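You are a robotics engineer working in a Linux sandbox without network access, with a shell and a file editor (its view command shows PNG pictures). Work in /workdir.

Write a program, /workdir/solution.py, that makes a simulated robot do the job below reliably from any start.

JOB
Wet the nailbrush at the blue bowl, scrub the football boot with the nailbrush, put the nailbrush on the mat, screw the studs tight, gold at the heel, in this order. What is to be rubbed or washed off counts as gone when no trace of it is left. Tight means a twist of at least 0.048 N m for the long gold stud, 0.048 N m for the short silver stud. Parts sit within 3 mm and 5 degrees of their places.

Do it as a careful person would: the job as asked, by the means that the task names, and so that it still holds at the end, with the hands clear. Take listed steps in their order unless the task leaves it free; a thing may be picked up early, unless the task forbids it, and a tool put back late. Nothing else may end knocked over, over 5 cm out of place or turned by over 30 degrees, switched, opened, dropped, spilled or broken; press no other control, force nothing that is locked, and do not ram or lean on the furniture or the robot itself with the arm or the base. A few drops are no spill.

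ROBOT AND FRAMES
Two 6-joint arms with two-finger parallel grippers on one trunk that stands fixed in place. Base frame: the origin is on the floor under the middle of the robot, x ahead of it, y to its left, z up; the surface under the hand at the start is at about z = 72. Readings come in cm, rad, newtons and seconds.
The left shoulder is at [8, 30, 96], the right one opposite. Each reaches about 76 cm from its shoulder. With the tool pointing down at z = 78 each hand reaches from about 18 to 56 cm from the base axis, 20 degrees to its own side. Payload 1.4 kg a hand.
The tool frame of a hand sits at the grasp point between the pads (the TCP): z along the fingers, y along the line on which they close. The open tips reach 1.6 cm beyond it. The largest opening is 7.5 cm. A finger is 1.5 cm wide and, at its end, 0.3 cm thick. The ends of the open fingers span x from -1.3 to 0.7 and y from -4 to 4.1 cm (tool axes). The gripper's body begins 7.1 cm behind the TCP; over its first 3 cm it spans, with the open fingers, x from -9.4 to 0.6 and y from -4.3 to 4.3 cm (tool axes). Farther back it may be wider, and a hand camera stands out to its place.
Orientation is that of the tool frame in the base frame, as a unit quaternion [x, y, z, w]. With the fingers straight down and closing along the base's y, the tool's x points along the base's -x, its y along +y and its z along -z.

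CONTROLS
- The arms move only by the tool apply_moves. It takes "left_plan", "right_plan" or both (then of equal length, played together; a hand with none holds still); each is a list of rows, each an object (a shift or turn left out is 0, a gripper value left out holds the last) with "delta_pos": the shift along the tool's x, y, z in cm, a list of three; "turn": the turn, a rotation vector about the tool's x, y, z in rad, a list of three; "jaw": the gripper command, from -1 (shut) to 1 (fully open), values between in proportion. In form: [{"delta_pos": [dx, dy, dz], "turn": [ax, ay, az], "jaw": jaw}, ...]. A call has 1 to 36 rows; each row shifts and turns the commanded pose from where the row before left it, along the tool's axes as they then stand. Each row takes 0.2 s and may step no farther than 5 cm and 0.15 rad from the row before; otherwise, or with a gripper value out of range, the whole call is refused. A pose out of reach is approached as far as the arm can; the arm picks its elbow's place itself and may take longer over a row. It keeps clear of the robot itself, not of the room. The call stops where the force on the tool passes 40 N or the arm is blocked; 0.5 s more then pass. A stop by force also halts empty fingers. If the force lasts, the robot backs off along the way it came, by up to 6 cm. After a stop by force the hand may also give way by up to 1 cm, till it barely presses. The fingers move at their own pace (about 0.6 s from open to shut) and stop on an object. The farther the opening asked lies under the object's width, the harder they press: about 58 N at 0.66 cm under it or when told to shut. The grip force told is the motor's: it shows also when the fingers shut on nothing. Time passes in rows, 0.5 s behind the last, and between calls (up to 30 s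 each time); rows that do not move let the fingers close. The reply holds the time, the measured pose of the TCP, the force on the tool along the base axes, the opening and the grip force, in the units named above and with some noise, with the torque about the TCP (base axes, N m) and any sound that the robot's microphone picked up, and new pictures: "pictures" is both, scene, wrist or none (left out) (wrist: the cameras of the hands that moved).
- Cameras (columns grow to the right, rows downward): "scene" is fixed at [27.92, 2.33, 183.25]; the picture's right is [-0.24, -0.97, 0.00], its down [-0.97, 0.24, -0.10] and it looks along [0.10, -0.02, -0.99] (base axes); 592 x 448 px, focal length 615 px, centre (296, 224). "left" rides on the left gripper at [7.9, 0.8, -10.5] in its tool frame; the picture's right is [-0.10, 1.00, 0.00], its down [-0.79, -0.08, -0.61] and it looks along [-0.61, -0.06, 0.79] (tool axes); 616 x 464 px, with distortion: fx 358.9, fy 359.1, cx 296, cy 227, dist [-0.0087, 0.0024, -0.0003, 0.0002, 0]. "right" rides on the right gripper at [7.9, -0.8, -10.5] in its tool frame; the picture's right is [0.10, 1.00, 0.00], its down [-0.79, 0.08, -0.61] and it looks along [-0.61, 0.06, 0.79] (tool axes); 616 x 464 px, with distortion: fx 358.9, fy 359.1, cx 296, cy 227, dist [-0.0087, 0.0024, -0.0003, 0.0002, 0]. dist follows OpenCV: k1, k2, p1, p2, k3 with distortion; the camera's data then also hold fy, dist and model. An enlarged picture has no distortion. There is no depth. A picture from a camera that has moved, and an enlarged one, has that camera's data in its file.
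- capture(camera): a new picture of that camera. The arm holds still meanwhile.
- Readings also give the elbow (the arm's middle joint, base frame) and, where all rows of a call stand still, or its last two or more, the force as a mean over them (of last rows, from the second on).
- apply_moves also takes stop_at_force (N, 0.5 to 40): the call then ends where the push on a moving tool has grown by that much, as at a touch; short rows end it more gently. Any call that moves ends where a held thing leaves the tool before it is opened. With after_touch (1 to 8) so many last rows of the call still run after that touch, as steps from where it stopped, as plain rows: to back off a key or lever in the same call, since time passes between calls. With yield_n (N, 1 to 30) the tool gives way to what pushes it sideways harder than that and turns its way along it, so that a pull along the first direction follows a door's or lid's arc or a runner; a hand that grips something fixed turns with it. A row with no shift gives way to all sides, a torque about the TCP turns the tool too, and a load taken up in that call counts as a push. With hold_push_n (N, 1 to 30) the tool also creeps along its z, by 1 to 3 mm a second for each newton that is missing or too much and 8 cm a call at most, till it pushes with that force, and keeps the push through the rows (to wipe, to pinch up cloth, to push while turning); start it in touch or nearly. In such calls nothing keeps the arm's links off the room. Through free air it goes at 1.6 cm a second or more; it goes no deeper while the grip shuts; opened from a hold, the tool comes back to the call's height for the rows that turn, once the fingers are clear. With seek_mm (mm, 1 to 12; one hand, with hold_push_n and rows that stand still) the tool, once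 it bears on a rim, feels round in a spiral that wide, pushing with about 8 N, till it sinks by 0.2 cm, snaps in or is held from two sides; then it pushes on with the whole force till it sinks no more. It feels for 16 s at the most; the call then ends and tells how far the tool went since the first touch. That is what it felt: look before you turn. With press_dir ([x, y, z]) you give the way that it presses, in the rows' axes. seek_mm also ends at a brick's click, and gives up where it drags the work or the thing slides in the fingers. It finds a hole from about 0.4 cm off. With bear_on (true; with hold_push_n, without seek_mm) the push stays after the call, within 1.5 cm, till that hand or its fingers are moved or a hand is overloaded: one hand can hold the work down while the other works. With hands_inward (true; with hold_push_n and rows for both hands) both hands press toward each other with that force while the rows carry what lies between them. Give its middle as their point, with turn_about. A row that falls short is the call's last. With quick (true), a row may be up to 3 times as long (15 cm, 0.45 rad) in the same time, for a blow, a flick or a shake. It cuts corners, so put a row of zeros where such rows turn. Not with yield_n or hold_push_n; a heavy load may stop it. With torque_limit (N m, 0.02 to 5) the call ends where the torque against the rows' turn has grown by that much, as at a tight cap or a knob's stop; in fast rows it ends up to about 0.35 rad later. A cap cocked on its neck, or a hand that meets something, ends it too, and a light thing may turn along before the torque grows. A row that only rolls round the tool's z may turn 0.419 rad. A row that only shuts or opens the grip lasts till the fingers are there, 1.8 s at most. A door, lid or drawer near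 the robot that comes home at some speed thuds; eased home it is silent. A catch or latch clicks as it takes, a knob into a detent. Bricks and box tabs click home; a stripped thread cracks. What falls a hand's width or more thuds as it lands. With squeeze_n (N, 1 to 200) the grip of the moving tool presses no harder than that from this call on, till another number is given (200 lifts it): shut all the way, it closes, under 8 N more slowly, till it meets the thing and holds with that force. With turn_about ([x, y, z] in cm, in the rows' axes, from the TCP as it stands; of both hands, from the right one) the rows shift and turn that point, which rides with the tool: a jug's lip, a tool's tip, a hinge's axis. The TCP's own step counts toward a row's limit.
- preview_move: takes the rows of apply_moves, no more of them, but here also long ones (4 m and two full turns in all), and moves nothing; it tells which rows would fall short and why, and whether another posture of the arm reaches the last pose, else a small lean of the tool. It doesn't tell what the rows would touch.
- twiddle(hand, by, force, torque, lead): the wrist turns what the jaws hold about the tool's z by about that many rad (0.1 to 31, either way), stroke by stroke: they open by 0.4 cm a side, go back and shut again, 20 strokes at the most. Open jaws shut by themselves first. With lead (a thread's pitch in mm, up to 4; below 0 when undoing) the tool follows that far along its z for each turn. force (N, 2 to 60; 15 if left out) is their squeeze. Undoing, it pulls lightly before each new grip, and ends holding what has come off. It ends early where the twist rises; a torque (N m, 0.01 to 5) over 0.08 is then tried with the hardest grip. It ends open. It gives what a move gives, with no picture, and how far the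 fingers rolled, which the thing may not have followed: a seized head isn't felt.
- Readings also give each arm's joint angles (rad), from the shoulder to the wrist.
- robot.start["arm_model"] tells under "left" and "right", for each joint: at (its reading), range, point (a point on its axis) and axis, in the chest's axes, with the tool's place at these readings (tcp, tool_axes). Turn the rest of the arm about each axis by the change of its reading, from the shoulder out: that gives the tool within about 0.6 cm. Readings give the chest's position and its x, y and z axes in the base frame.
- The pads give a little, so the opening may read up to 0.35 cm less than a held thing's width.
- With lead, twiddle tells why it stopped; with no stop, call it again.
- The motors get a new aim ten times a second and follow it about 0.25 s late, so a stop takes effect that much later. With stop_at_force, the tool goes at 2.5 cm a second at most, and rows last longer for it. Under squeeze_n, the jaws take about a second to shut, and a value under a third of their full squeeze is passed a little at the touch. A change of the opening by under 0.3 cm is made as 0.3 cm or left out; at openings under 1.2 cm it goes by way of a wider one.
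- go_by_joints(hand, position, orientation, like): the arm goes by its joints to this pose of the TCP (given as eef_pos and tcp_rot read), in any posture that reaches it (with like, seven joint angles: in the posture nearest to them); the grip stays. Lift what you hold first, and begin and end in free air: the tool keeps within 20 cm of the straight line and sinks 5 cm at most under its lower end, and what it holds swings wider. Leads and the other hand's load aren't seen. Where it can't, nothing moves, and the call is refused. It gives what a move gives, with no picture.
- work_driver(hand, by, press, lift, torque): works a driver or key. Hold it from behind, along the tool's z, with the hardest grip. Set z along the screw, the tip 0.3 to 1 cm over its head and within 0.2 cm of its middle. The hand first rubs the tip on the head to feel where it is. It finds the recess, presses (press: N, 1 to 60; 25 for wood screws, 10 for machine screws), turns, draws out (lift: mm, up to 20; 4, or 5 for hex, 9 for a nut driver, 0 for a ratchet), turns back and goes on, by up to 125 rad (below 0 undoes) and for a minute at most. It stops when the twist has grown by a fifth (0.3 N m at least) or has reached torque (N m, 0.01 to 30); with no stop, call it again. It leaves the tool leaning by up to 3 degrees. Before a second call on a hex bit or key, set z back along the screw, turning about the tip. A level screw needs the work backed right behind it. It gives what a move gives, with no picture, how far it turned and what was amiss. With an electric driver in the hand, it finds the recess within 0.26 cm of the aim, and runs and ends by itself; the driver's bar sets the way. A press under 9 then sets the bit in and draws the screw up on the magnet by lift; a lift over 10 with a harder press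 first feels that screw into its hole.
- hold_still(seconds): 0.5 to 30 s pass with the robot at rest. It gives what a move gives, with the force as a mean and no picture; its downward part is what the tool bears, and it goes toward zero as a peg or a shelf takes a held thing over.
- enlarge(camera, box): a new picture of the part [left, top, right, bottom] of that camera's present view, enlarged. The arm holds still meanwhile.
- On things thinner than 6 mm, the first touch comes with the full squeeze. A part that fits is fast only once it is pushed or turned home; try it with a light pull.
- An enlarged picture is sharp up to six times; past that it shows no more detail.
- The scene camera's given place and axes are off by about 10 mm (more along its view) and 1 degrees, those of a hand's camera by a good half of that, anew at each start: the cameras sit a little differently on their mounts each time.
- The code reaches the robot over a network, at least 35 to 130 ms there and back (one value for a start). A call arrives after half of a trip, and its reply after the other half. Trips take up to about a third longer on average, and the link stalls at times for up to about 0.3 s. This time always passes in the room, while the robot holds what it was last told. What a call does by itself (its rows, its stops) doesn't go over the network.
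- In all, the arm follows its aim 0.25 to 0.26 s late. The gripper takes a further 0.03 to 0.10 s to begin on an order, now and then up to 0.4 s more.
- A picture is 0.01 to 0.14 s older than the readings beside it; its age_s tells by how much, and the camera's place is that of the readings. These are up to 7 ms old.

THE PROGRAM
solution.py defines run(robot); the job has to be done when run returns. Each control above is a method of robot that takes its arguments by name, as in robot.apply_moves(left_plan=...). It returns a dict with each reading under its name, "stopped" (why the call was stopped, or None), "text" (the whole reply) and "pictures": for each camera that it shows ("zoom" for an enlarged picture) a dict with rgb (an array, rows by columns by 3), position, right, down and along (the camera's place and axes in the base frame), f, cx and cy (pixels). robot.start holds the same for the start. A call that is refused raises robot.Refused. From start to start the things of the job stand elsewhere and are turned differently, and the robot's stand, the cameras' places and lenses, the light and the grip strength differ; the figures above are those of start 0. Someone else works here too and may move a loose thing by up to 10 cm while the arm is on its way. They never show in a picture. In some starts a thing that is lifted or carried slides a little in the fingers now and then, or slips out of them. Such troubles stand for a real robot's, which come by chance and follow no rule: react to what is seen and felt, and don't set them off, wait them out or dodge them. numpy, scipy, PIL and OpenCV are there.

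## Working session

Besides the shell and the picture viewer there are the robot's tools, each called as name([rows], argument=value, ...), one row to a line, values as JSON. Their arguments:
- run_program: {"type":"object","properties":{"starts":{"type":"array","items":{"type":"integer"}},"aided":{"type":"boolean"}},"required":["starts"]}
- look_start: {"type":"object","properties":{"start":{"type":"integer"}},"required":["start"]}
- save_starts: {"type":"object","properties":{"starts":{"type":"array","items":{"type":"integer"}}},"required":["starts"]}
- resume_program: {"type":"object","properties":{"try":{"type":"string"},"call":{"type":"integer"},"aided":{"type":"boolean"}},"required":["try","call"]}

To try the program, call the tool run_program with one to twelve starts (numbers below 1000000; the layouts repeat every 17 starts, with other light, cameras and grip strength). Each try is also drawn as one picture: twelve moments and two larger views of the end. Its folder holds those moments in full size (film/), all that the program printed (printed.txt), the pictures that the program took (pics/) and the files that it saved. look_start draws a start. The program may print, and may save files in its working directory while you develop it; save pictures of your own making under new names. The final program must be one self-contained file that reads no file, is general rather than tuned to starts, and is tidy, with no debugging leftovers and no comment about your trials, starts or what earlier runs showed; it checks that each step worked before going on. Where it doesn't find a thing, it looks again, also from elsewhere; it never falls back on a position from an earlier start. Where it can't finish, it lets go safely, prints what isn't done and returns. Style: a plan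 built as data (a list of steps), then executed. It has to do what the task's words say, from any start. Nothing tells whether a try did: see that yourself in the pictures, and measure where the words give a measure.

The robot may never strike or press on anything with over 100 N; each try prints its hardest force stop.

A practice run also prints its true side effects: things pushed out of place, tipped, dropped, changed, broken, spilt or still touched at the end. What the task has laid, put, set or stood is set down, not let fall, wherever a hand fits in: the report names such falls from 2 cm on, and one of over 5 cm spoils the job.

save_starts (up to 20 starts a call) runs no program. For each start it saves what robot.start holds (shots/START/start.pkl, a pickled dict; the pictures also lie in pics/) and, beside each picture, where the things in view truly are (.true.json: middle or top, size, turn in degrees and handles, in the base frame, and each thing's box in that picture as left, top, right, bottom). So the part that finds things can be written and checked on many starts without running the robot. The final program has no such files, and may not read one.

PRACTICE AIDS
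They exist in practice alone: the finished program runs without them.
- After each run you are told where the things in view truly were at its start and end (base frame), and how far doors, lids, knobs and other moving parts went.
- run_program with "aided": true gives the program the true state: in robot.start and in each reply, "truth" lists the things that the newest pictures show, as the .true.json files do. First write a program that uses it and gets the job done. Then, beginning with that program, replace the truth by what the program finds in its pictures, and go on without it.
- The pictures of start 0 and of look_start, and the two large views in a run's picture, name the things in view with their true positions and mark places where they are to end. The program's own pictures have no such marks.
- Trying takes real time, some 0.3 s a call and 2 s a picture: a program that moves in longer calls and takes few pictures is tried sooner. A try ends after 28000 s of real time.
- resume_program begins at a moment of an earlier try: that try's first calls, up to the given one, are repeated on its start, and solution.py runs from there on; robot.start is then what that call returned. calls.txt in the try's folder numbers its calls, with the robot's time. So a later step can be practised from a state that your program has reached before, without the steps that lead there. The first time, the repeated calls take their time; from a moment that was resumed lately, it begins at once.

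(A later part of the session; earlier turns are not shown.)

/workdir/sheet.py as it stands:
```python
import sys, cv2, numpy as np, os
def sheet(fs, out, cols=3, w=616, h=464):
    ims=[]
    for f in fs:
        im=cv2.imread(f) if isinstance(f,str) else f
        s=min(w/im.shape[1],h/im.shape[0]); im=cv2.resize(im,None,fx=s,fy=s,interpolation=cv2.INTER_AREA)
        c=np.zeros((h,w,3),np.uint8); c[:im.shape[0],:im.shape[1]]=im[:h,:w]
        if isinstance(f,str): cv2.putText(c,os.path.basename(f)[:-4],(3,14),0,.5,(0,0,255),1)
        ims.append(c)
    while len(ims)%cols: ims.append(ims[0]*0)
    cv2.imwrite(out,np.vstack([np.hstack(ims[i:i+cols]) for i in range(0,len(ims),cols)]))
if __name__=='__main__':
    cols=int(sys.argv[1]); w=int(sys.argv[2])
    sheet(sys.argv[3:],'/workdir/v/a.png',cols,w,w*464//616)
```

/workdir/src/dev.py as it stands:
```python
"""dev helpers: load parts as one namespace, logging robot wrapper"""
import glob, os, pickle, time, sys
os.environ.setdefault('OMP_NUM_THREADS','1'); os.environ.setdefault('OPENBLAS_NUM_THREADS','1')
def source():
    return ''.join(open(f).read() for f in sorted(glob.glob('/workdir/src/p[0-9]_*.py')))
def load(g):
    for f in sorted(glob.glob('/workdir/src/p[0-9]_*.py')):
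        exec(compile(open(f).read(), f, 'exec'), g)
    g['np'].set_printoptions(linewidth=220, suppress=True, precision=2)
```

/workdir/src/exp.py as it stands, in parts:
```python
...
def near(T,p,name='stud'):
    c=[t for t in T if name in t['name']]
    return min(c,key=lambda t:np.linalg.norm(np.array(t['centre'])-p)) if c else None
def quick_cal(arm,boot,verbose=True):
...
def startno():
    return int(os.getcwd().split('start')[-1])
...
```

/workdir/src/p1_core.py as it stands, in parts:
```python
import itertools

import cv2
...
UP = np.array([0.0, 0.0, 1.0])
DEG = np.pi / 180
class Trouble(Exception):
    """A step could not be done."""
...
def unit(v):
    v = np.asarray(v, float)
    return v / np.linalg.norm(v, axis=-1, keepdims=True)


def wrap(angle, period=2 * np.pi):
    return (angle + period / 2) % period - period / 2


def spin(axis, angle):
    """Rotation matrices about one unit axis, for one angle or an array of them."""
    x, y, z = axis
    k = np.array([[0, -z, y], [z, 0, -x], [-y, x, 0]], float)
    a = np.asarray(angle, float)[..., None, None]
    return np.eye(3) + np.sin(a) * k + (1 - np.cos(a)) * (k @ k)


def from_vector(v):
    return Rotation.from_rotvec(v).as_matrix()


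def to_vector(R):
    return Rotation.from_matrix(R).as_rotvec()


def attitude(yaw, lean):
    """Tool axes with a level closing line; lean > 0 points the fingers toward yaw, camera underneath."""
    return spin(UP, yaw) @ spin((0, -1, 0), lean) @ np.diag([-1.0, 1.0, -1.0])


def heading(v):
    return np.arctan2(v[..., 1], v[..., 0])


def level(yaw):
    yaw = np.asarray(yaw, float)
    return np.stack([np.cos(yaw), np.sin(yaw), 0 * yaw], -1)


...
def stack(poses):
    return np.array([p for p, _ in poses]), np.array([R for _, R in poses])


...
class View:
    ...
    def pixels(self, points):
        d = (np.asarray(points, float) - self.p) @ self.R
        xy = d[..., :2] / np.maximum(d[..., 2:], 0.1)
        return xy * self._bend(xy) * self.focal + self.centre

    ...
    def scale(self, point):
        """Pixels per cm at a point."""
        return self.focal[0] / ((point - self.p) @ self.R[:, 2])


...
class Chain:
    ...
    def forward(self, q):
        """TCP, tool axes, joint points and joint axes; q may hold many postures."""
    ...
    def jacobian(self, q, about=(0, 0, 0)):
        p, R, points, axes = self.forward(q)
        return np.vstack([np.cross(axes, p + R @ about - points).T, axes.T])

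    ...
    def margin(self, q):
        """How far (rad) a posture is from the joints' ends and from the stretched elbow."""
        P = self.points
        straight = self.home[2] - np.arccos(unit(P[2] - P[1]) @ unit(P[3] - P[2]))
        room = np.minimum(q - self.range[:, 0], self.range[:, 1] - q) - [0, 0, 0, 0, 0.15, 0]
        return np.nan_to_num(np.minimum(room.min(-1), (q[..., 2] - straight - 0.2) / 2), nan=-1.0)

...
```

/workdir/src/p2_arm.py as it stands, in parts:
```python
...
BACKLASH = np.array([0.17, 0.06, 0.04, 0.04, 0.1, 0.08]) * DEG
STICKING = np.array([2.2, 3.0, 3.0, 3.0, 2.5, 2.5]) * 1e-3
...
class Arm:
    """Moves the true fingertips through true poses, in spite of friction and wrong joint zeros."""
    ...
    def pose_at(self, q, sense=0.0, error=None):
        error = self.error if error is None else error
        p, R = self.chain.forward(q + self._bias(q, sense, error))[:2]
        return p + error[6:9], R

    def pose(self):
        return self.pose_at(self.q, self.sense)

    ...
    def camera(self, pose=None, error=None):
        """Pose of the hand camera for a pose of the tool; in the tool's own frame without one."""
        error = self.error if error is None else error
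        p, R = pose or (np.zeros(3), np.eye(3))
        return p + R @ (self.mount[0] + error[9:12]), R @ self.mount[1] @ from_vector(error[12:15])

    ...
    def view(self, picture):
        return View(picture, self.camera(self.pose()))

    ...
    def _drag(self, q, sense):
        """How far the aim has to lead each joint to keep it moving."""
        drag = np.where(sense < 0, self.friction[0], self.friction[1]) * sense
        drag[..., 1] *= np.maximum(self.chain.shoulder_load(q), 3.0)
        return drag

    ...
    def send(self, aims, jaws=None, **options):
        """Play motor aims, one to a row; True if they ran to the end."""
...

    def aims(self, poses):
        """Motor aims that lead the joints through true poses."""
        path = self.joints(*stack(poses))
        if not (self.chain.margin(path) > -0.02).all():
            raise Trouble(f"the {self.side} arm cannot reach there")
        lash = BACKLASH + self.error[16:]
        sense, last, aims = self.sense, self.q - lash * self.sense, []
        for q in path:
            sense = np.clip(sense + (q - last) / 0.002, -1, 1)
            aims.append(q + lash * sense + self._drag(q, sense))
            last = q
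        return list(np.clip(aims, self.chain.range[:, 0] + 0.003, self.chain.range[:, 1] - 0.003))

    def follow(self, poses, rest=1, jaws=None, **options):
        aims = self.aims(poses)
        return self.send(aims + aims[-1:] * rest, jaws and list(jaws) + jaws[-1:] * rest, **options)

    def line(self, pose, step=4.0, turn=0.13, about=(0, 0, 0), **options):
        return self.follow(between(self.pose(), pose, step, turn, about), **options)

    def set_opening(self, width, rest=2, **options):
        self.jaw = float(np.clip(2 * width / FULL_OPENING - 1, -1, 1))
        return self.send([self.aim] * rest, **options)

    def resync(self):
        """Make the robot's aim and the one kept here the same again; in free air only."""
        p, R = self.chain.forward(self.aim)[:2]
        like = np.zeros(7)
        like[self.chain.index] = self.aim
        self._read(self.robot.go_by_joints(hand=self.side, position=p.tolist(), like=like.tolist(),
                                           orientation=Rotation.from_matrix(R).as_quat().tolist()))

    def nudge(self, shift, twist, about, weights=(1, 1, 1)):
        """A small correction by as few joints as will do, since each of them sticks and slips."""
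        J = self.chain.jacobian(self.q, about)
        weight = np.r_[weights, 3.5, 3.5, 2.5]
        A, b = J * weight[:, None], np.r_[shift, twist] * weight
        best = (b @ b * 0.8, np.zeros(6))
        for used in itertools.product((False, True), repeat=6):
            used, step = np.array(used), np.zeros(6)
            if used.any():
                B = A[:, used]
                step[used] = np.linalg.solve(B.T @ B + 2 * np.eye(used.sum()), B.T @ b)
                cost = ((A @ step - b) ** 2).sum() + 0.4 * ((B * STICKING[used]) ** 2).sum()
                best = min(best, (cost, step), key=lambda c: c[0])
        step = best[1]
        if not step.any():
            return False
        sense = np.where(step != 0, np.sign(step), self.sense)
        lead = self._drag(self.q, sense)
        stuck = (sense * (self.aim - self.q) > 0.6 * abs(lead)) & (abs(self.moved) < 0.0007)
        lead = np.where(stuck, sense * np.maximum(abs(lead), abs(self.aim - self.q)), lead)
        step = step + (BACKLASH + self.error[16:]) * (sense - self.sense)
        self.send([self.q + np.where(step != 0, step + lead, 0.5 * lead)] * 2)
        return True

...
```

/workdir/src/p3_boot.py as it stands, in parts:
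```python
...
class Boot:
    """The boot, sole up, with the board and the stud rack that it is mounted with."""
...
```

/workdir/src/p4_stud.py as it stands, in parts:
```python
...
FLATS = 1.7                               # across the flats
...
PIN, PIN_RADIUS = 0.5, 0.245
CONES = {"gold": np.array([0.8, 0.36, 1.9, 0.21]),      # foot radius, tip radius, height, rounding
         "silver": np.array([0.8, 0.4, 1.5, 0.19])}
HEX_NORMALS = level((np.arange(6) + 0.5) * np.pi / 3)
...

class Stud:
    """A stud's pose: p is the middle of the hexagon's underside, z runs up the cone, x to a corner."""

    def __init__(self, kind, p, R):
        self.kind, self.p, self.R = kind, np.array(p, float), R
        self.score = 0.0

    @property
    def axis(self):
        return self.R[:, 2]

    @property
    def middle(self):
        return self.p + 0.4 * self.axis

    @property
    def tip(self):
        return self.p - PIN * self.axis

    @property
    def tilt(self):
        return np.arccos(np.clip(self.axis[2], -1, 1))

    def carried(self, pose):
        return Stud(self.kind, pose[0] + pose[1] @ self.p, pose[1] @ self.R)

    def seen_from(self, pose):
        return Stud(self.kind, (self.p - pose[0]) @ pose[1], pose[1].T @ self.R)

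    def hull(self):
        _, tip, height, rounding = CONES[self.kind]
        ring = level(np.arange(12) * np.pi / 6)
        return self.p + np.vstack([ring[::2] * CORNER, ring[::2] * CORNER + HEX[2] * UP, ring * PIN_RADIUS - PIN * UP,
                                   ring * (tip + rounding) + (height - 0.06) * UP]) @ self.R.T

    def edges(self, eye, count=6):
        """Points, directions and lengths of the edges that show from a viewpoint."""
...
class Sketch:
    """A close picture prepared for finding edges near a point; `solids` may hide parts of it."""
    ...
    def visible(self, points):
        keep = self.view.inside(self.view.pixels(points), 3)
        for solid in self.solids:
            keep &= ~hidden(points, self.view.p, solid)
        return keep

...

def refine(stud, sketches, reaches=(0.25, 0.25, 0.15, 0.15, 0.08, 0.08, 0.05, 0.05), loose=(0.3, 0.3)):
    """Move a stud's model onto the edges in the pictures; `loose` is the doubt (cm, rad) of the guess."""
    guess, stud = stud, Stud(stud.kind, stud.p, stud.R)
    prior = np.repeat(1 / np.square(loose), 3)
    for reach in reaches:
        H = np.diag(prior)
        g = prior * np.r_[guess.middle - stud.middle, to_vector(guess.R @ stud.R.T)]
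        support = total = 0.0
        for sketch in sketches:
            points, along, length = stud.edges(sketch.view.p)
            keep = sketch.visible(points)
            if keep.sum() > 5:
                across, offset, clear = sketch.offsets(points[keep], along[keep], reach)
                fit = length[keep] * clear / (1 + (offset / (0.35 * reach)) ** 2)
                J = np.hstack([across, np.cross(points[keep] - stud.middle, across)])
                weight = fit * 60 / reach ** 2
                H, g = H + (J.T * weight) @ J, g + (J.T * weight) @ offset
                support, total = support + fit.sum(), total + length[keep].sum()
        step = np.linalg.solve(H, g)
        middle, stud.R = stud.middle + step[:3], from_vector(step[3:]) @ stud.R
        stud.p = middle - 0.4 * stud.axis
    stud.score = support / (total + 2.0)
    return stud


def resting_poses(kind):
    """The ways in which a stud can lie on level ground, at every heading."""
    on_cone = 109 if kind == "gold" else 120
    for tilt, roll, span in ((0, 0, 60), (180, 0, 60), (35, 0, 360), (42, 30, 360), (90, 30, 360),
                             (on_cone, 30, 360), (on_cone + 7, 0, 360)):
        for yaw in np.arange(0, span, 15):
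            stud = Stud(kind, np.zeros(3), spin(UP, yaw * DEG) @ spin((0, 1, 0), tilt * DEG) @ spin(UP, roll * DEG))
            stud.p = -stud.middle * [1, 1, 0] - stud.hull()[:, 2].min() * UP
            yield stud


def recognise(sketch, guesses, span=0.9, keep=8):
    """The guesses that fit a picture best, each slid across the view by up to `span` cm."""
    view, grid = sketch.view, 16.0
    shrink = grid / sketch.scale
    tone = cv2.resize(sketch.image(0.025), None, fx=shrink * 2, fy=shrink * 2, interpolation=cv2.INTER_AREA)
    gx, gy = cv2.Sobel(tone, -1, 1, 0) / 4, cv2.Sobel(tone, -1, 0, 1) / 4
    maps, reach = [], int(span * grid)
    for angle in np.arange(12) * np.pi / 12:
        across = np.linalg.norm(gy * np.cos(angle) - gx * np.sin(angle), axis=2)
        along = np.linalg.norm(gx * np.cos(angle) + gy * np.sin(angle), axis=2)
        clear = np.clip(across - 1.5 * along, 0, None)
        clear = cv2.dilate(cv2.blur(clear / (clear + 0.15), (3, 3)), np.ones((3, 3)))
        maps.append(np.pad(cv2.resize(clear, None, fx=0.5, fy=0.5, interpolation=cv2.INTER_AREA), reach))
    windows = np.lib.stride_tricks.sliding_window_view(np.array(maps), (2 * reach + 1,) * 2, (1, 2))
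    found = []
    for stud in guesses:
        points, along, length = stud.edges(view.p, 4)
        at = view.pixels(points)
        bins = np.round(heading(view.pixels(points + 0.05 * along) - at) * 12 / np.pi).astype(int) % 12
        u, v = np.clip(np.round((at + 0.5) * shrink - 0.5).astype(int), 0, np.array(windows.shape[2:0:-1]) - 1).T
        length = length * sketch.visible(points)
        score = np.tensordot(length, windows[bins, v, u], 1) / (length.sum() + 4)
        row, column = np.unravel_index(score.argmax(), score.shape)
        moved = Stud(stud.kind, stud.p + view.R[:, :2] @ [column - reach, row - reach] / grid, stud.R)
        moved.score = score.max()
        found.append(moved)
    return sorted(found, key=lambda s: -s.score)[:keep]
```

View /workdir/v/a.png

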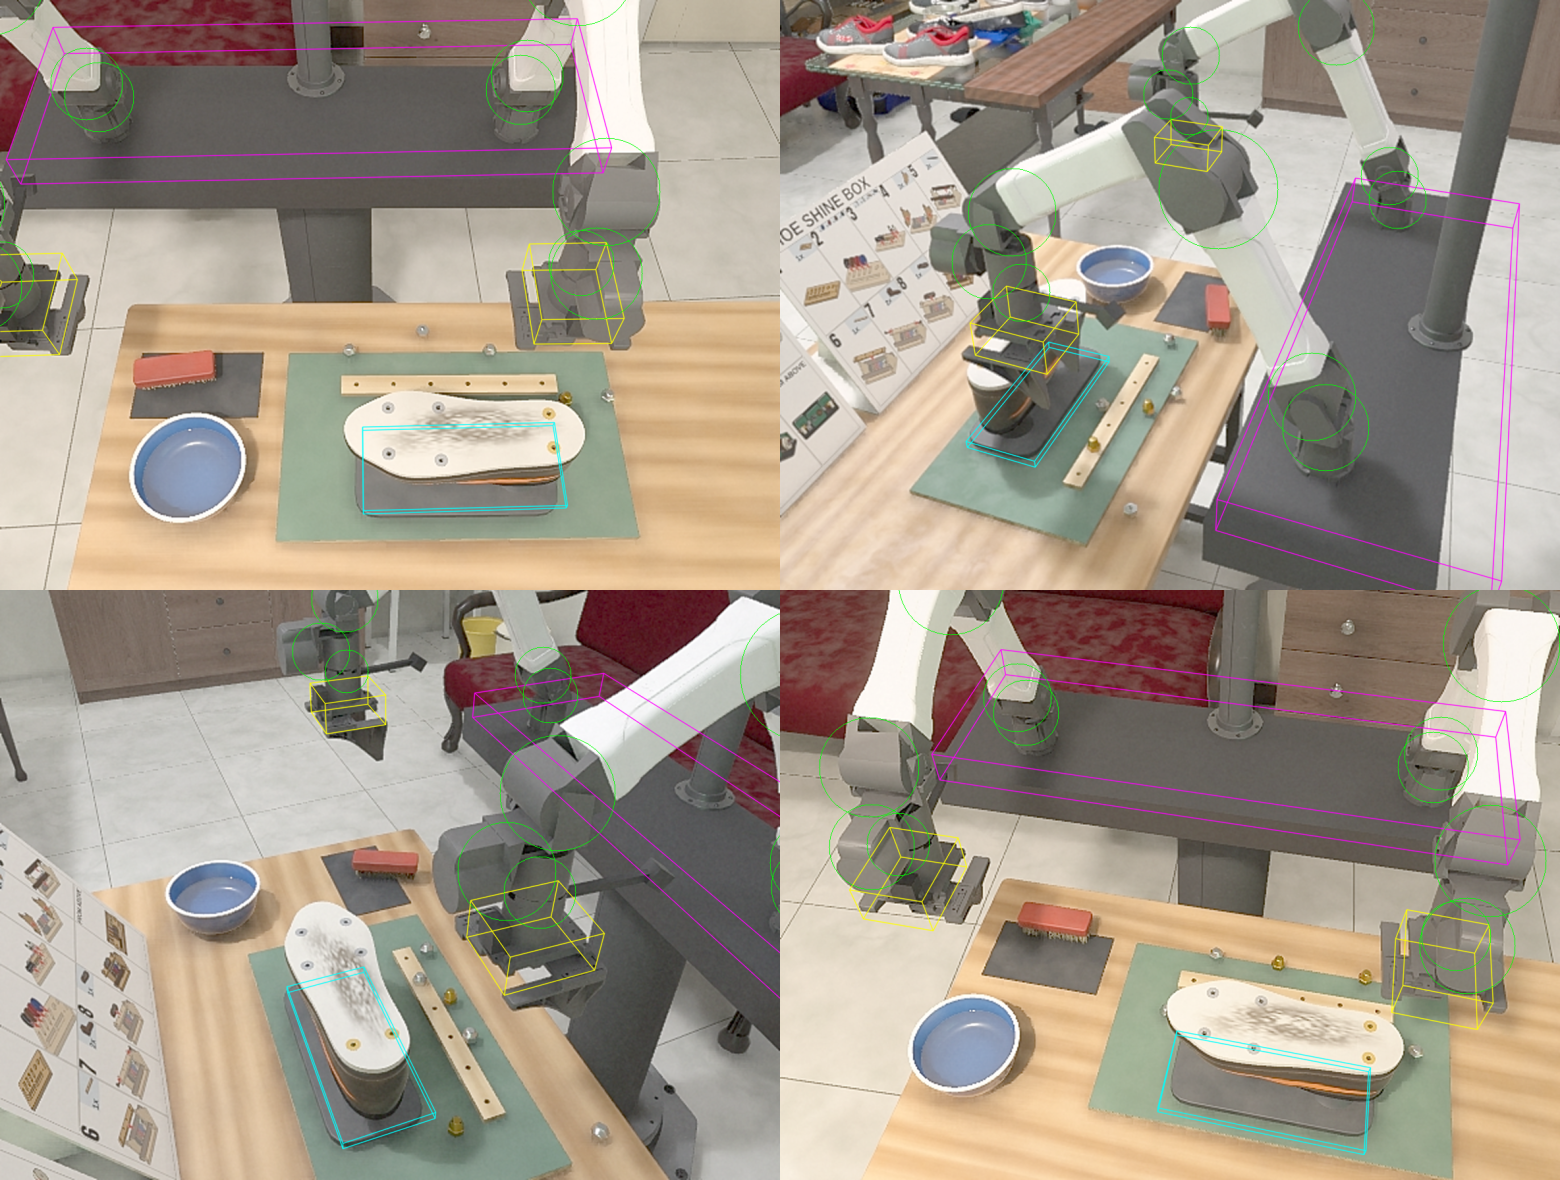

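```bash
cd /workdir && python3 - <<'E'
s=open('src/p1_core.py').read()
s=s.replace("import itertools\n","import copy\nimport heapq\nimport itertools\n")
open('src/p1_core.py','w').write(s)

s=open('src/p4_stud.py').read()
s=s.replace('''class Stud:
    """A stud's pose: p is the middle of the hexagon's underside, z runs up the cone, x to a corner."""

    def __init__(self, kind, p, R):
        self.kind, self.p, self.R = kind, np.array(p, float), R
        self.score = 0.0

    @property
    def axis(self):
        return self.R[:, 2]

    @property
    def middle(self):
        return self.p + 0.4 * self.axis

    @property
    def tip(self):
        return self.p - PIN * self.axis

    @property
    def tilt(self):
        return np.arccos(np.clip(self.axis[2], -1, 1))

    def carried(self, pose):
        return Stud(self.kind, pose[0] + pose[1] @ self.p, pose[1] @ self.R)

    def seen_from(self, pose):
        return Stud(self.kind, (self.p - pose[0]) @ pose[1], pose[1].T @ self.R)
''','''class Body:
    """A rigid thing of known shape; `score` tells how well its edges were last seen."""

    CENTRE = np.zeros(3)

    def __init__(self, p, R):
        self.p, self.R, self.score = np.array(p, float), R, 0.0

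    @property
    def axis(self):
        return self.R[:, 2]

    @property
    def middle(self):
        return self.p + self.R @ self.CENTRE

    @property
    def tilt(self):
        return np.arccos(np.clip(self.axis[2], -1, 1))

    def placed(self, p, R):
        twin = copy.copy(self)
        twin.p, twin.R = p, R
        return twin

    def carried(self, pose):
        return self.placed(pose[0] + pose[1] @ self.p, pose[1] @ self.R)

    def seen_from(self, pose):
        return self.placed((self.p - pose[0]) @ pose[1], pose[1].T @ self.R)


class Rings(Body):
    """Circles round one axis."""

    def __init__(self, p, radii):
        super().__init__(p, np.eye(3))
        self.radii = radii

    def edges(self, eye):
        around = level(np.arange(48) * np.pi / 24) @ self.R.T
        along = np.cross(self.axis, around)
        length = np.linalg.norm(np.cross(along, unit(eye - self.p)), axis=1) * np.pi / 24
        return (np.vstack([self.p + around * r for r in self.radii]), np.vstack([along] * len(self.radii)),
                np.concatenate([length * r for r in self.radii]))


class Stud(Body):
    """p is the middle of the hexagon's underside, z runs up the cone, x to a corner."""

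    CENTRE = np.array([0, 0, 0.425])

    def __init__(self, kind, p, R):
        super().__init__(p, R)
        self.kind = kind

    @property
    def tip(self):
        return self.p - PIN * self.axis

    def solid(self):
        normals = np.vstack([HEX_NORMALS, UP, -UP]) @ self.R.T
        return normals, normals @ self.p + np.r_[[FLATS / 2] * 6, CONES[self.kind][2], 0] + 0.05
''')
a=s.index("def refine("); b=s.index("def resting_poses")
s=s[:a]+'''def refine(guess, sketches, reaches=(0.25, 0.25, 0.15, 0.15, 0.08, 0.08, 0.05, 0.05), loose=(0.3, 0.3)):
    """Move a body's model onto the edges in the pictures; `loose` is the doubt (cm, rad) of the guess."""
    body = guess.placed(guess.p, guess.R)
    prior = np.repeat(1 / np.square(loose), 3)
    for reach in reaches:
        H = np.diag(prior)
        g = prior * np.r_[guess.middle - body.middle, to_vector(guess.R @ body.R.T)]
        support = total = 0.0
        for sketch in sketches:
            points, along, length = body.edges(sketch.view.p)
            keep = sketch.visible(points)
            if keep.sum() > 5:
                across, offset, clear = sketch.offsets(points[keep], along[keep], reach)
                fit = length[keep] * clear / (1 + (offset / (0.35 * reach)) ** 2)
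                J = np.hstack([across, np.cross(points[keep] - body.middle, across)])
                weight = fit * 60 / reach ** 2
                H, g = H + (J.T * weight) @ J, g + (J.T * weight) @ offset
                support, total = support + fit.sum(), total + length[keep].sum()
        step = np.linalg.solve(H, g)
        middle, body.R = body.middle + step[:3], from_vector(step[3:]) @ body.R
        body.p = middle - body.R @ body.CENTRE
    body.score = support / (total + 2.0)
    return body


'''+s[b:]
s=s.replace("moved = Stud(stud.kind, stud.p + view.R[:, :2] @ [column - reach, row - reach] / grid, stud.R)","moved = stud.placed(stud.p + view.R[:, :2] @ [column - reach, row - reach] / grid, stud.R)")
open('src/p4_stud.py','w').write(s)

s=open('src/p2_arm.py').read()
a=s.index("    def nudge(");
s=s[:a]+'''    def nudge(self, miss, about, weight):
        """A small correction by as few joints as will do, since each of them sticks and slips."""
        A, b = weight @ self.chain.jacobian(self.q, about), weight @ miss
        best = (b @ b * 0.8, np.zeros(6))
        doubt = STICKING + 0.5 * BACKLASH
        for used in itertools.product((False, True), repeat=6):
            used, step = np.array(used), np.zeros(6)
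            if used.any():
                B = A[:, used]
                step[used] = np.linalg.solve(B.T @ B + 2 * np.eye(used.sum()), B.T @ b)
                cost = ((A @ step - b) ** 2).sum() + 0.3 * ((B * doubt[used]) ** 2).sum()
                best = min(best, (cost, step), key=lambda c: c[0])
        step = best[1]
        if not step.any():
            return False
        sense = np.where(step != 0, np.sign(step), self.sense)
        lead = self._drag(self.q, sense)
        stuck = (sense * (self.aim - self.q) > 0.6 * abs(lead)) & (abs(self.moved) < 0.0007)
        lead = np.where(stuck, sense * np.maximum(abs(lead), abs(self.aim - self.q)), lead)
        step = step + (BACKLASH + self.error[16:]) * (sense - self.sense)
        self.send([self.q + np.where(step != 0, step + lead, 0.2 * lead)] * 2)
        return True

    def relax(self, rest=1, **options):
        """Take the lead off the joints, so that they do not creep on."""
        return self.send([self.q + 0.2 * self._drag(self.q, self.sense)] * rest, **options)

    def settle(self, pose, about=(0, 0, 0), within=(0.1, 0.1, 0.1), axes=np.eye(3), tries=6):
        """Bring the tool point `about` to its place in a pose, within tolerances along the given axes."""
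        weight = np.zeros((6, 6))
        weight[:3, :3], weight[3:, 3:] = (axes * (0.1 / np.array(within))).T, np.diag([2.5, 2.5, 2.0])
        for attempt in range(tries + 1):
            p, R = self.pose()
            miss = np.r_[pose[0] - p + (pose[1] - R) @ about, to_vector(pose[1] @ R.T)]
            if abs(weight @ miss).max() < 0.1:
                return True
            if attempt == tries or not self.nudge(miss, about, weight):
                return False
'''
s=s.replace('''    def follow(self, poses''','''    def follow(self, poses''').replace('''    def aims(self, poses):
        """Motor aims that lead the joints through true poses."""
        path = self.joints(*stack(poses))
        if not''','''    def aims(self, path):
        """Motor aims that lead the joints through a row of postures."""
        if not''').replace("aims = self.aims(poses)","aims = self.aims(self.joints(*stack(poses)))")
open('src/p2_arm.py','w').write(s)
E
cat > src/p5_space.py <<'E'


# ---------------------------------------------------------------- keeping clear of things

FINGER_Z = np.array([-5.1, -3.4, -2.3, -1.2, -0.3, 0.4, 1.0, 1.45])
FINGER_BACK = np.array([-8.6, -5.6, -4.1, -2.7, -2.0, -1.55, -1.1, -0.8])
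FINGER_FRONT = np.linspace(0.7, 0.4, 8)
FINGER_THICK = np.array([3.2, 2.3, 1.6, 1.0, 0.75, 0.55, 0.35, 0.2])


def hand_spheres(opening, camera_y):
    """Spheres (x, y, z, radius) that cover a hand in its tool frame, padded more the farther from the tips."""
    spheres = [(x, side * (opening / 2 + 0.08 + y), z, 0.12)
               for z, back, front, thick in zip(FINGER_Z, FINGER_BACK, FINGER_FRONT, FINGER_THICK)
               for x in np.linspace(back, front, 3 if z > -1 else 5) for y in (0, thick) for side in (-1, 1)]
    spheres += [(x, y, z, 0.8) for x in np.linspace(-8.6, -0.2, 4) for y in np.linspace(-3.5, 3.5, 4) for z in (-6.5, -9.3)]
    spheres += [(x, camera_y, -11.5, 0.7) for x in (0.5, 2.5, 4.5, 6.5)]
    spheres += [(8.7, camera_y, -11.5, 1.3), (-4.35, 0, -11, 3.1), (-4.35, 0, -14, 3.1)]
    spheres = np.array(spheres)
    spheres[:, 3] += np.minimum(0.45, 0.045 * np.linalg.norm(spheres[:, :3] - [0, 0, 1.5], axis=1))
    return spheres


def finger_solids(pose, opening):
    """The fingers as convex solids, for what they hide from the camera."""
    solids = []
    for side in (-1, 1):
        normals = np.array([[0, -side, 0], [0, side, 0.42], [0, 0, 1], [1, 0, 0.03], [-1, 0, 0.7], [0, 0, -1]])
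        offsets = np.array([0.03 - opening / 2, opening / 2 + 1.1, 1.68, 0.72, 2.1, 5.1])
        normals = normals @ pose[1].T
        solids.append((normals, offsets + normals @ pose[0]))
    return solids


def box_distance(points, low, high):
    d = np.maximum(np.asarray(low) - points, points - np.asarray(high))
    return np.linalg.norm(np.maximum(d, 0), axis=-1) + np.minimum(d.max(-1), 0)


class Scene:
    """What is known about the things on the table."""

    def __init__(self):
        self.board = self.boot = self.bowl = self.brush = self.mat = None
        self.studs = []

    def ground(self, points):
        """Height of the table or the board under points."""
        x, y, _ = np.moveaxis(self.board.local(points), -1, 0)
        return self.board.p[2] + np.where((abs(x + 5) < 13) & (abs(y) < 22), BOARD, TABLE)

    def distance(self, points, skip=()):
        local = self.board.local(points)
        gaps = [local[..., 2] - TABLE, box_distance(local, (-18, -22, TABLE), (8, 22, BOARD)),
                box_distance(local, (-13.75, -14, TABLE), (-11.25, 14, RACK)),
                box_distance(local, (20, -99, TABLE), (99, 99, 14))]
        local = self.boot.local(points)
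        along = np.clip(local[..., 1], -10.1, 9.6)
        beside = np.hypot(local[..., 0], local[..., 1] - along) \
            - np.interp(along, [-10.1, -6.5, -3, 3, 9.6], [3.7, 5.2, 4.95, 4.1, 3.9])
        gaps += [box_distance(np.stack([beside, local[..., 2]], -1), (-99, -99), (0, 0)),
                 box_distance(local, (-4, -11, TABLE), (4, 11, BOARD - 0.3)) - 1.5]
        for stud in self.studs:
            if stud not in skip:
                x, y, z = np.moveaxis((points - stud.p) @ stud.R, -1, 0)
                height = CONES[stud.kind][2]
                gaps.append(box_distance(np.stack([np.hypot(x, y) - np.interp(z, [0.8, height], [1.0, 0.6]), z], -1),
                                         (-9, -0.2), (0, height)))
        if self.bowl is not None:
            x, y, z = np.moveaxis(points - self.bowl.p, -1, 0)
            gaps.append(box_distance(np.stack([np.hypot(x, y), z], -1), (5.6, -9), (6.7, 0)))
        if self.brush is not None and self.brush not in skip:
            gaps.append(box_distance((points - self.brush.p) @ self.brush.R, -BRUSH * [0.5, 0.5, 1], BRUSH * [0.5, 0.5, 0]))
        return np.min(gaps, 0)

    def clearance(self, arm, q, opening=None, load=None, skip=()):
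        """Smallest gap between the things and an arm with its load (spheres in the tool frame), per posture."""
        spheres = hand_spheres(arm.opening if opening is None else opening, arm.mount[0][1])
        spheres = spheres if load is None else np.vstack([spheres, load])
        q = np.nan_to_num(q)
        p, R, joints, _ = arm.chain.forward(q + arm.error[:6])
        hand = p[:, None] + spheres[:, :3] @ np.swapaxes(R, 1, 2)
        links = np.stack([joints[:, 4], joints[:, 3], (2 * joints[:, 3] + joints[:, 2]) / 3], 1)
        points, radii = np.concatenate([hand, links], 1), np.r_[spheres[:, 3], 5.5, 5.0, 4.0]
        gaps = self.distance(points + arm.error[6:9], skip) - radii
        points, radii = points[:, radii > 0.7], radii[radii > 0.7]
        upper = joints[:, 2:3] - joints[:, 1:2]
        part = np.clip(((points - joints[:, 1:2]) * upper).sum(-1, keepdims=True) / (upper ** 2).sum(-1, keepdims=True), -0.3, 0.7)
        own = np.minimum(box_distance(points, (-10, -42, 79), (16, 42, 86.5)),
                         np.linalg.norm(points - joints[:, 1:2] - part * upper, axis=-1) - 5.5) - radii - 1.0
        return np.minimum(gaps.min(1), own.min(1))

    def route(self, arm, goal, load=None, skip=()):
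        """Postures from where an arm is to a goal posture, keeping clear of everything."""
        ends = np.array([arm.q, goal])
        places = arm.pose_at(ends)[0]
        tight = np.minimum(self.clearance(arm, ends, load=load, skip=skip), 1.5) - 0.25

        def steps(a, b, fine=1.0):
            (p0, p1), (R0, R1) = arm.pose_at(np.array([a, b]))
            size = max(np.linalg.norm(p1 - p0) / 3.5, np.linalg.norm(to_vector(R0.T @ R1)) / 0.125, abs(b - a).max() / 0.14)
            n = max(1, int(np.ceil(size * fine)))
            return a + (b - a) * np.arange(1, n + 1)[:, None] / n

        def free(path):
            away = np.linalg.norm(arm.pose_at(path)[0][:, None] - places, axis=2)
            needed = np.minimum((tight + 0.2 * away).min(1), 1.5)
            return self.clearance(arm, path, load=load, skip=skip) > needed

        nodes = list(ends)
        for q in (*ends, ends.mean(0)):
            p, R = arm.pose_at(q)
            inward = unit((arm.base - p) * [1, 1, 0])
            for shift in (4 * UP, 9 * UP, 17 * UP, -5 * R[:, 2], -12 * R[:, 2], 10 * UP + 6 * inward, 20 * UP + 8 * inward):
                nodes.append(arm.joints(p + shift, R))
            for radius, height in ((36, 98), (48, 98), (42, 110)):
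                nodes.append(arm.joints((arm.base * [1, 1, 0]) - radius * inward + height * UP, attitude(heading(-inward), 0.6)))
        nodes = np.array(nodes)
        usable = (arm.chain.margin(nodes) > 0.03) & free(np.nan_to_num(nodes))
        nodes = nodes[usable | (np.arange(len(nodes)) < 2)]
        cost = np.linalg.norm((nodes[:, None] - nodes) * [2, 2, 1.5, 1, 1, 0.7], axis=2) + 0.1
        queue, done = [(0.0, 0.0, (0,))], set()
        while queue:
            _, spent, chain = heapq.heappop(queue)
            last = chain[-1]
            if last in done or (len(chain) > 1 and not free(steps(nodes[chain[-2]], nodes[last], 2.5)).all()):
                continue
            if last == 1:
                return np.vstack([steps(nodes[i], nodes[j]) for i, j in zip(chain, chain[1:])])
            done.add(last)
            for i in set(range(len(nodes))) - done:
                heapq.heappush(queue, (spent + cost[last, i] + cost[i, 1] * (i != 1), spent + cost[last, i], chain + (i,)))
        raise Trouble(f"there is no free way for the {arm.side} arm")

    def travel(self, arm, pose, load=None, skip=(), rest=2):
        """Take an arm through free air to a pose."""
        goal = arm.joints(*pose)
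        if not arm.chain.margin(goal) > -0.02:
            raise Trouble(f"the {arm.side} arm cannot reach there")
        aims = arm.aims(self.route(arm, goal, load, skip))
        return arm.send(aims + aims[-1:] * rest)


BRUSH = np.array([10.5, 3.8, 3.7])
E
cat > /tmp/g11.py <<'E'
exec(open('/workdir/src/off.py').read())
LAY=pickle.load(open('layouts.pkl','rb'))
class R: pass
R.start=pickle.load(open('shots/1/start.pkl','rb'))
arm=Arm(R,'left')
# which leans can work each socket: widest heading span per lean
for bx,by in [(45,19),(50,9),(50,19),(55,14),(60,9),(60,24)]:
    sc=Scene(); sc.board=sc.boot=Boot([bx,by,86.4],0)
    print(bx,by,'lean',list(range(-30,91,10)))
    for i in (0,1,2,3,4,5):
        k=sc.boot.sockets[i]; az=heading(k-arm.base); row=[]
        for lean in range(-30,91,10):
            G=np.array([.25,0,1.35]) if lean>15 else np.array([-.2,0,1.3]) if lean>-15 else np.array([-.6,0,1.35])
            Rs=np.array([attitude(az+d*DEG,lean*DEG) for d in range(-120,121,5)])
            q=arm.joints(k+[0,0,.9]-Rs@G,Rs); ok=(arm.chain.margin(q)>.05)&(sc.clearance(arm,q,2.8)>0.05)
            lab,n=ndimage.label(ok); row.append(5*(np.bincount(lab)[1:].max()-1) if n else -1)
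        print('  ',i,' '.join('%4d'%r for r in row))
E
python3 /tmp/g11.py
```

```text
45 19 lean [-30, -20, -10, 0, 10, 20, 30, 40, 50, 60, 70, 80, 90]
   0   45   55   85  240  230  220  210  190  180  135  130   30   -1
   1   55   75  240  240  230  220  200  190  180  155   40   10   -1
   2   35   45   60  240  230  220  200  190  170  110  105   80   -1
   3   50   65  240  240  230  220  210  190  180  135   50   20   -1
   4   35   40   50  105  230  220  190  180  170  105  100   80   -1
   5   45   55   85  240  230  220  210  190  180  125  120   30   -1
50 9 lean [-30, -20, -10, 0, 10, 20, 30, 40, 50, 60, 70, 80, 90]
   0   30   35   40   60  230  200  180  170  170  150  145  120   10
   1   40   45   65  240  230  220  210  190  180  170  150  110   -1
   2   15   10    5   -1   -1   90  130  140  150   95   95   80   -1
   3   30   35   40   60  230  200  180  170  170  125  120  105   10
   4    5    0   -1   -1   -1   -1  110  130  140   90   90   75   -1
   5   20   20   20   15   -1  160  160  160  160  115  115   95   30
50 19 lean [-30, -20, -10, 0, 10, 20, 30, 40, 50, 60, 70, 80, 90]
   0   35   40   50   95  230  220  190  180  170  135  130  110    5
   1   40   55   75  240  230  220  210  190  180  160  150   35   -1
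   2   25   25   30   30  200  180  170  170  160  110  105   90   -1
   3   40   50   65  240  230  220  210  190  180  145  130   50   -1
   4   20   25   25   15   -1  160  160  160  160  105  105   85   -1
   5   35   40   50  230  230  220  200  180  170  130  125  100    5
55 14 lean [-30, -20, -10, 0, 10, 20, 30, 40, 50, 60, 70, 80, 90]
   0   20   20   15    0   -1  140  150  160  160  140  135  120   35
   1   30   35   40   60  230  200  180  170  170  160  150  120   10
   2    5    0   -1   -1   -1   -1  100  120  130  100  100   85   -1
   3   25   25   25   25  180  170  170  160  160  135  130  110   25
   4    0   -1   -1   -1   -1   -1   70  110  120   90   95   80   -1
   5   15   15   10   -1   -1  120  140  150  150  120  120  105   40
60 9 lean [-30, -20, -10, 0, 10, 20, 30, 40, 50, 60, 70, 80, 90]
   0    0   -1   -1   -1   -1   -1   70  110  120  130  130  120   65
   1   15   10    5   -1   -1   90  130  140  150  150  150  120  100
   2   -1   -1   -1   -1   -1   -1   -1   50   90   80   85   85   -1
   3    5   -1   -1   -1   -1   -1   90  120  130  115  120  110   70
   4   -1   -1   -1   -1   -1   -1   -1   10   80   75   80   80   -1
   5   -1   -1   -1   -1   -1   -1   20   90  110  105  110  105   60
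60 24 lean [-30, -20, -10, 0, 10, 20, 30, 40, 50, 60, 70, 80, 90]
   0    5    0   -1   -1   -1   -1   90  120  130  120  120  110   50
   1   15   15   15   -1   -1  120  150  150  150  145  145  120   40
   2   -1   -1   -1   -1   -1   -1   60  100  120  105  105   95   -1
   3   20   15   15   -1   -1  130  150  150  150  140  140  120   35
   4   -1   -1   -1   -1   -1   -1   50  100  120  100  100   95   -1
   5   15   10    5   -1   -1   90  130  140  150  135  135  115   75
```

```bash
cd /workdir && cat >> src/exp.py <<'E'
_log=open('log.txt','w')
def log(*a):
    print(*a,file=_log,flush=True)
def say(tag,arm,G=np.zeros(3),ref=np.zeros(3)):
    p,R=arm.pose(); r=arm.reply
    log(tag,'t%.0f'%r['clock'],'at',p+R@G-ref,'yaw %.1f'%(heading(R[:,1])/DEG-90),'open %.2f'%arm.opening,'grip',r[arm.side+'_grip_force'],'F',arm.force,'M',r[arm.side+'_moment'],r['stopped'] or '', [l for l in r['text'].split('\n') if not l.startswith(('left_','right_','chest','clock','stopped'))] or '')
TR={}
def tz(robot,arm,point,width):
    arm.lens.p,arm.lens.R=arm.camera(arm.pose()); size=arm.lens.size
    half=size/2*np.clip(width*arm.lens.scale(point)/size[0],1/6,1.); mid=np.clip(arm.lens.pixels(point),half,size-half)
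    r=robot.enlarge(camera=arm.side,box=[float(v) for v in np.r_[mid-half,mid+half]])
    TR['t']=near(r.get('truth',[]),point)
    return arm.view(r['pictures']['zoom'])
def tt(ref=0):
    t=TR['t']; return 'truth %s %d/%d'%(np.array(t['centre'])-ref,t['yaw'],t['tilt']) if t else ''
NPIC=[0]
def keep(view,*bodies,sk=None):
    from PIL import Image
    im=(255*(view.rgb/255)**.7).astype(np.uint8).copy()
    for b in bodies:
        P,A,L=b.edges(view.p)
        if sk is not None: k=sk.visible(P); P,A=P[k],A[k]
        for a,c in zip(view.pixels(P-.025*A),view.pixels(P+.025*A)): cv2.line(im,tuple((a*16).astype(int)),tuple((c*16).astype(int)),(255,0,255),1,cv2.LINE_AA,4)
    NPIC[0]+=1; Image.fromarray(im).save('fit%03d.jpg'%NPIC[0],quality=85); return NPIC[0]
E
cat > solution.py <<'E'
import sys; sys.path.insert(0,'/workdir/src')
import dev,pickle,time; dev.load(globals()); exec(open('/workdir/src/exp.py').read())
def run(robot):
    T=robot.start['truth']; b=near(T,0,'boot')['centre']
    sc=Scene(); boot=sc.boot=sc.board=Boot([b[0],b[1],86.4],0)
    L=Arm(robot,'left'); quick_cal(L,boot,False)
    n=startno(); off,force={1:(0,20),18:(.08,8),35:(.16,4),52:(-.12,12)}[n]
    lean=45*DEG; G=np.array([.22,0,1.32])
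    stud=Stud('silver',[32.6,3.8,73.4],spin(UP,-57*DEG))
    def see(guess,wide=True,sock=None):
        v=tz(robot,L,guess.middle,5); sk=Sketch(v,guess.middle,finger_solids(L.pose(),L.opening))
        if wide: guess=recognise(sk,[guess],.9)[0]
        s=refine(guess,[sk],loose=(.5,.2)); out=[s]
        if sock is not None:
            sk2=Sketch(v,guess.middle,sk.solids+[s.solid()]); out.append(refine(sock,[sk2],(.25,.15,.1,.06,.06,.04,.04),loose=(.3,.002)))
        i=keep(v,*out,sk=sk); h=s.seen_from(L.pose()); R=L.pose()[1]
        log('  see',i,'%.2f'%s.score,'mid',s.middle,'tilt %.1f yaw %.1f'%(s.tilt/DEG,heading(s.R[:,0])/DEG),'inhand',h.middle,h.axis,tt(), *(['sock %.2f'%out[1].score,out[1].p,'pin-sock',s.tip-out[1].p] if sock is not None else []))
        return out if sock is not None else s
    def grasp(s): 
        R=attitude(heading(s.R[:,0]),lean); return s.middle-R@G,R
    L.jaw=-.2
    p,R=grasp(stud); sc.travel(L,(p+[0,0,2.6],R)); L.resync(); L.relax(); stud=see(stud)
    L.line(grasp(stud),step=.7); L.settle(grasp(stud),G,tries=3); L.relax()
    for i in range(5):
        stud=see(stud,False); h=stud.seen_from(L.pose()).middle-G
        if abs(h[1])<.035 and np.linalg.norm(h)<.15: break
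        L.settle(grasp(stud),G,(.12,.025,.12),L.pose()[1],tries=3); L.relax(); say('centre',L,G,stud.middle)
    L.set_opening(0,rest=9,squeeze_n=6); say('shut',L,G,stud.middle); L.set_opening(0,rest=3,squeeze_n=30); say('firm',L,G,stud.middle)
    if L.opening<1: return
    held=see(stud,False).seen_from(L.pose())
    p,R=L.pose(); L.line((p+[0,0,3],R),step=1); held=see(held.carried(L.pose()),False).seen_from(L.pose())
    k=boot.sockets[3].copy(); az=heading(k-L.base); y0=az+60*DEG
    def over(point,yaw):
        R0=attitude(yaw,lean); a=R0@held.axis; R=from_vector(np.cross(a,UP))@R0; return point-R@held.tip,R
    sc.travel(L,over(k+[0,0,1.5],y0)); L.line(over(k+[0,0,.4],y0),step=.5); L.relax()
    sock=Rings(k,(.31,.85))
    for i in range(4):
        s,sock=see(held.carried(L.pose()),False,sock); held=s.seen_from(L.pose()); aim=sock.p+off*level(y0)
        if np.linalg.norm((s.tip-aim)[:2])<.05: break
        L.settle(over(aim+[0,0,.2],y0),held.tip,(.04,.04,.1),tries=4); L.relax(); say('align',L,held.tip,sock.p)
    k=sock.p.copy()
    for d in (-.1,-.4,-.8):
        L.follow([over(aim+[0,0,d],y0)],rest=2); say('down',L,held.tip,k); s,_=see(held.carried(L.pose()),False,sock)
    L.follow([over(k+[0,0,-.6],y0-a) for a in np.linspace(0,120*DEG,17)[1:]],rest=1); say('first',L,held.tip,k); s,_=see(held.carried(L.pose()),False,sock)
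    L.relax(); L.set_opening(3.0,rest=3); s,_=see(s,True,sock)
    if s.tilt>8*DEG: print('not engaged'); return
    z=s.p[2]-k[2]
    def turnpose(yaw,z,lean=50*DEG):
        R=attitude(yaw,lean); return k+[0,0,max(z+.425,.6)]-R@G,R
    for st in range(19):
        y1=heading(s.R[:,0]); y1=y0+wrap(y1-y0,np.pi/3); now=heading(L.pose()[1][:,1])-np.pi/2
        L.follow([turnpose(a,z+.15) for a in np.linspace(now,y1,17)[1:]]+[turnpose(y1,z)],rest=1); say(' back',L,G,k)
        L.set_opening(0,rest=7 if force>=8 else 12,squeeze_n=force)
        L.follow([turnpose(y1-a,z-.03) for a in np.linspace(0,120*DEG,17)[1:]],rest=1); say('stroke%d'%st,L,G,k)
        L.relax(); L.set_opening(3.0,rest=2)
        s=see(s.placed(s.p,spin(UP,heading(L.pose()[1][:,1])-np.pi/2)),False); z=np.clip(s.p[2]-k[2],0,.5); log('  height %.3f'%(s.p[2]-k[2]))
        if s.tilt>8*DEG: break
    p,R=L.pose(); L.line((p+[0,0,2.5],R))
E
```

```text
(no output)
```

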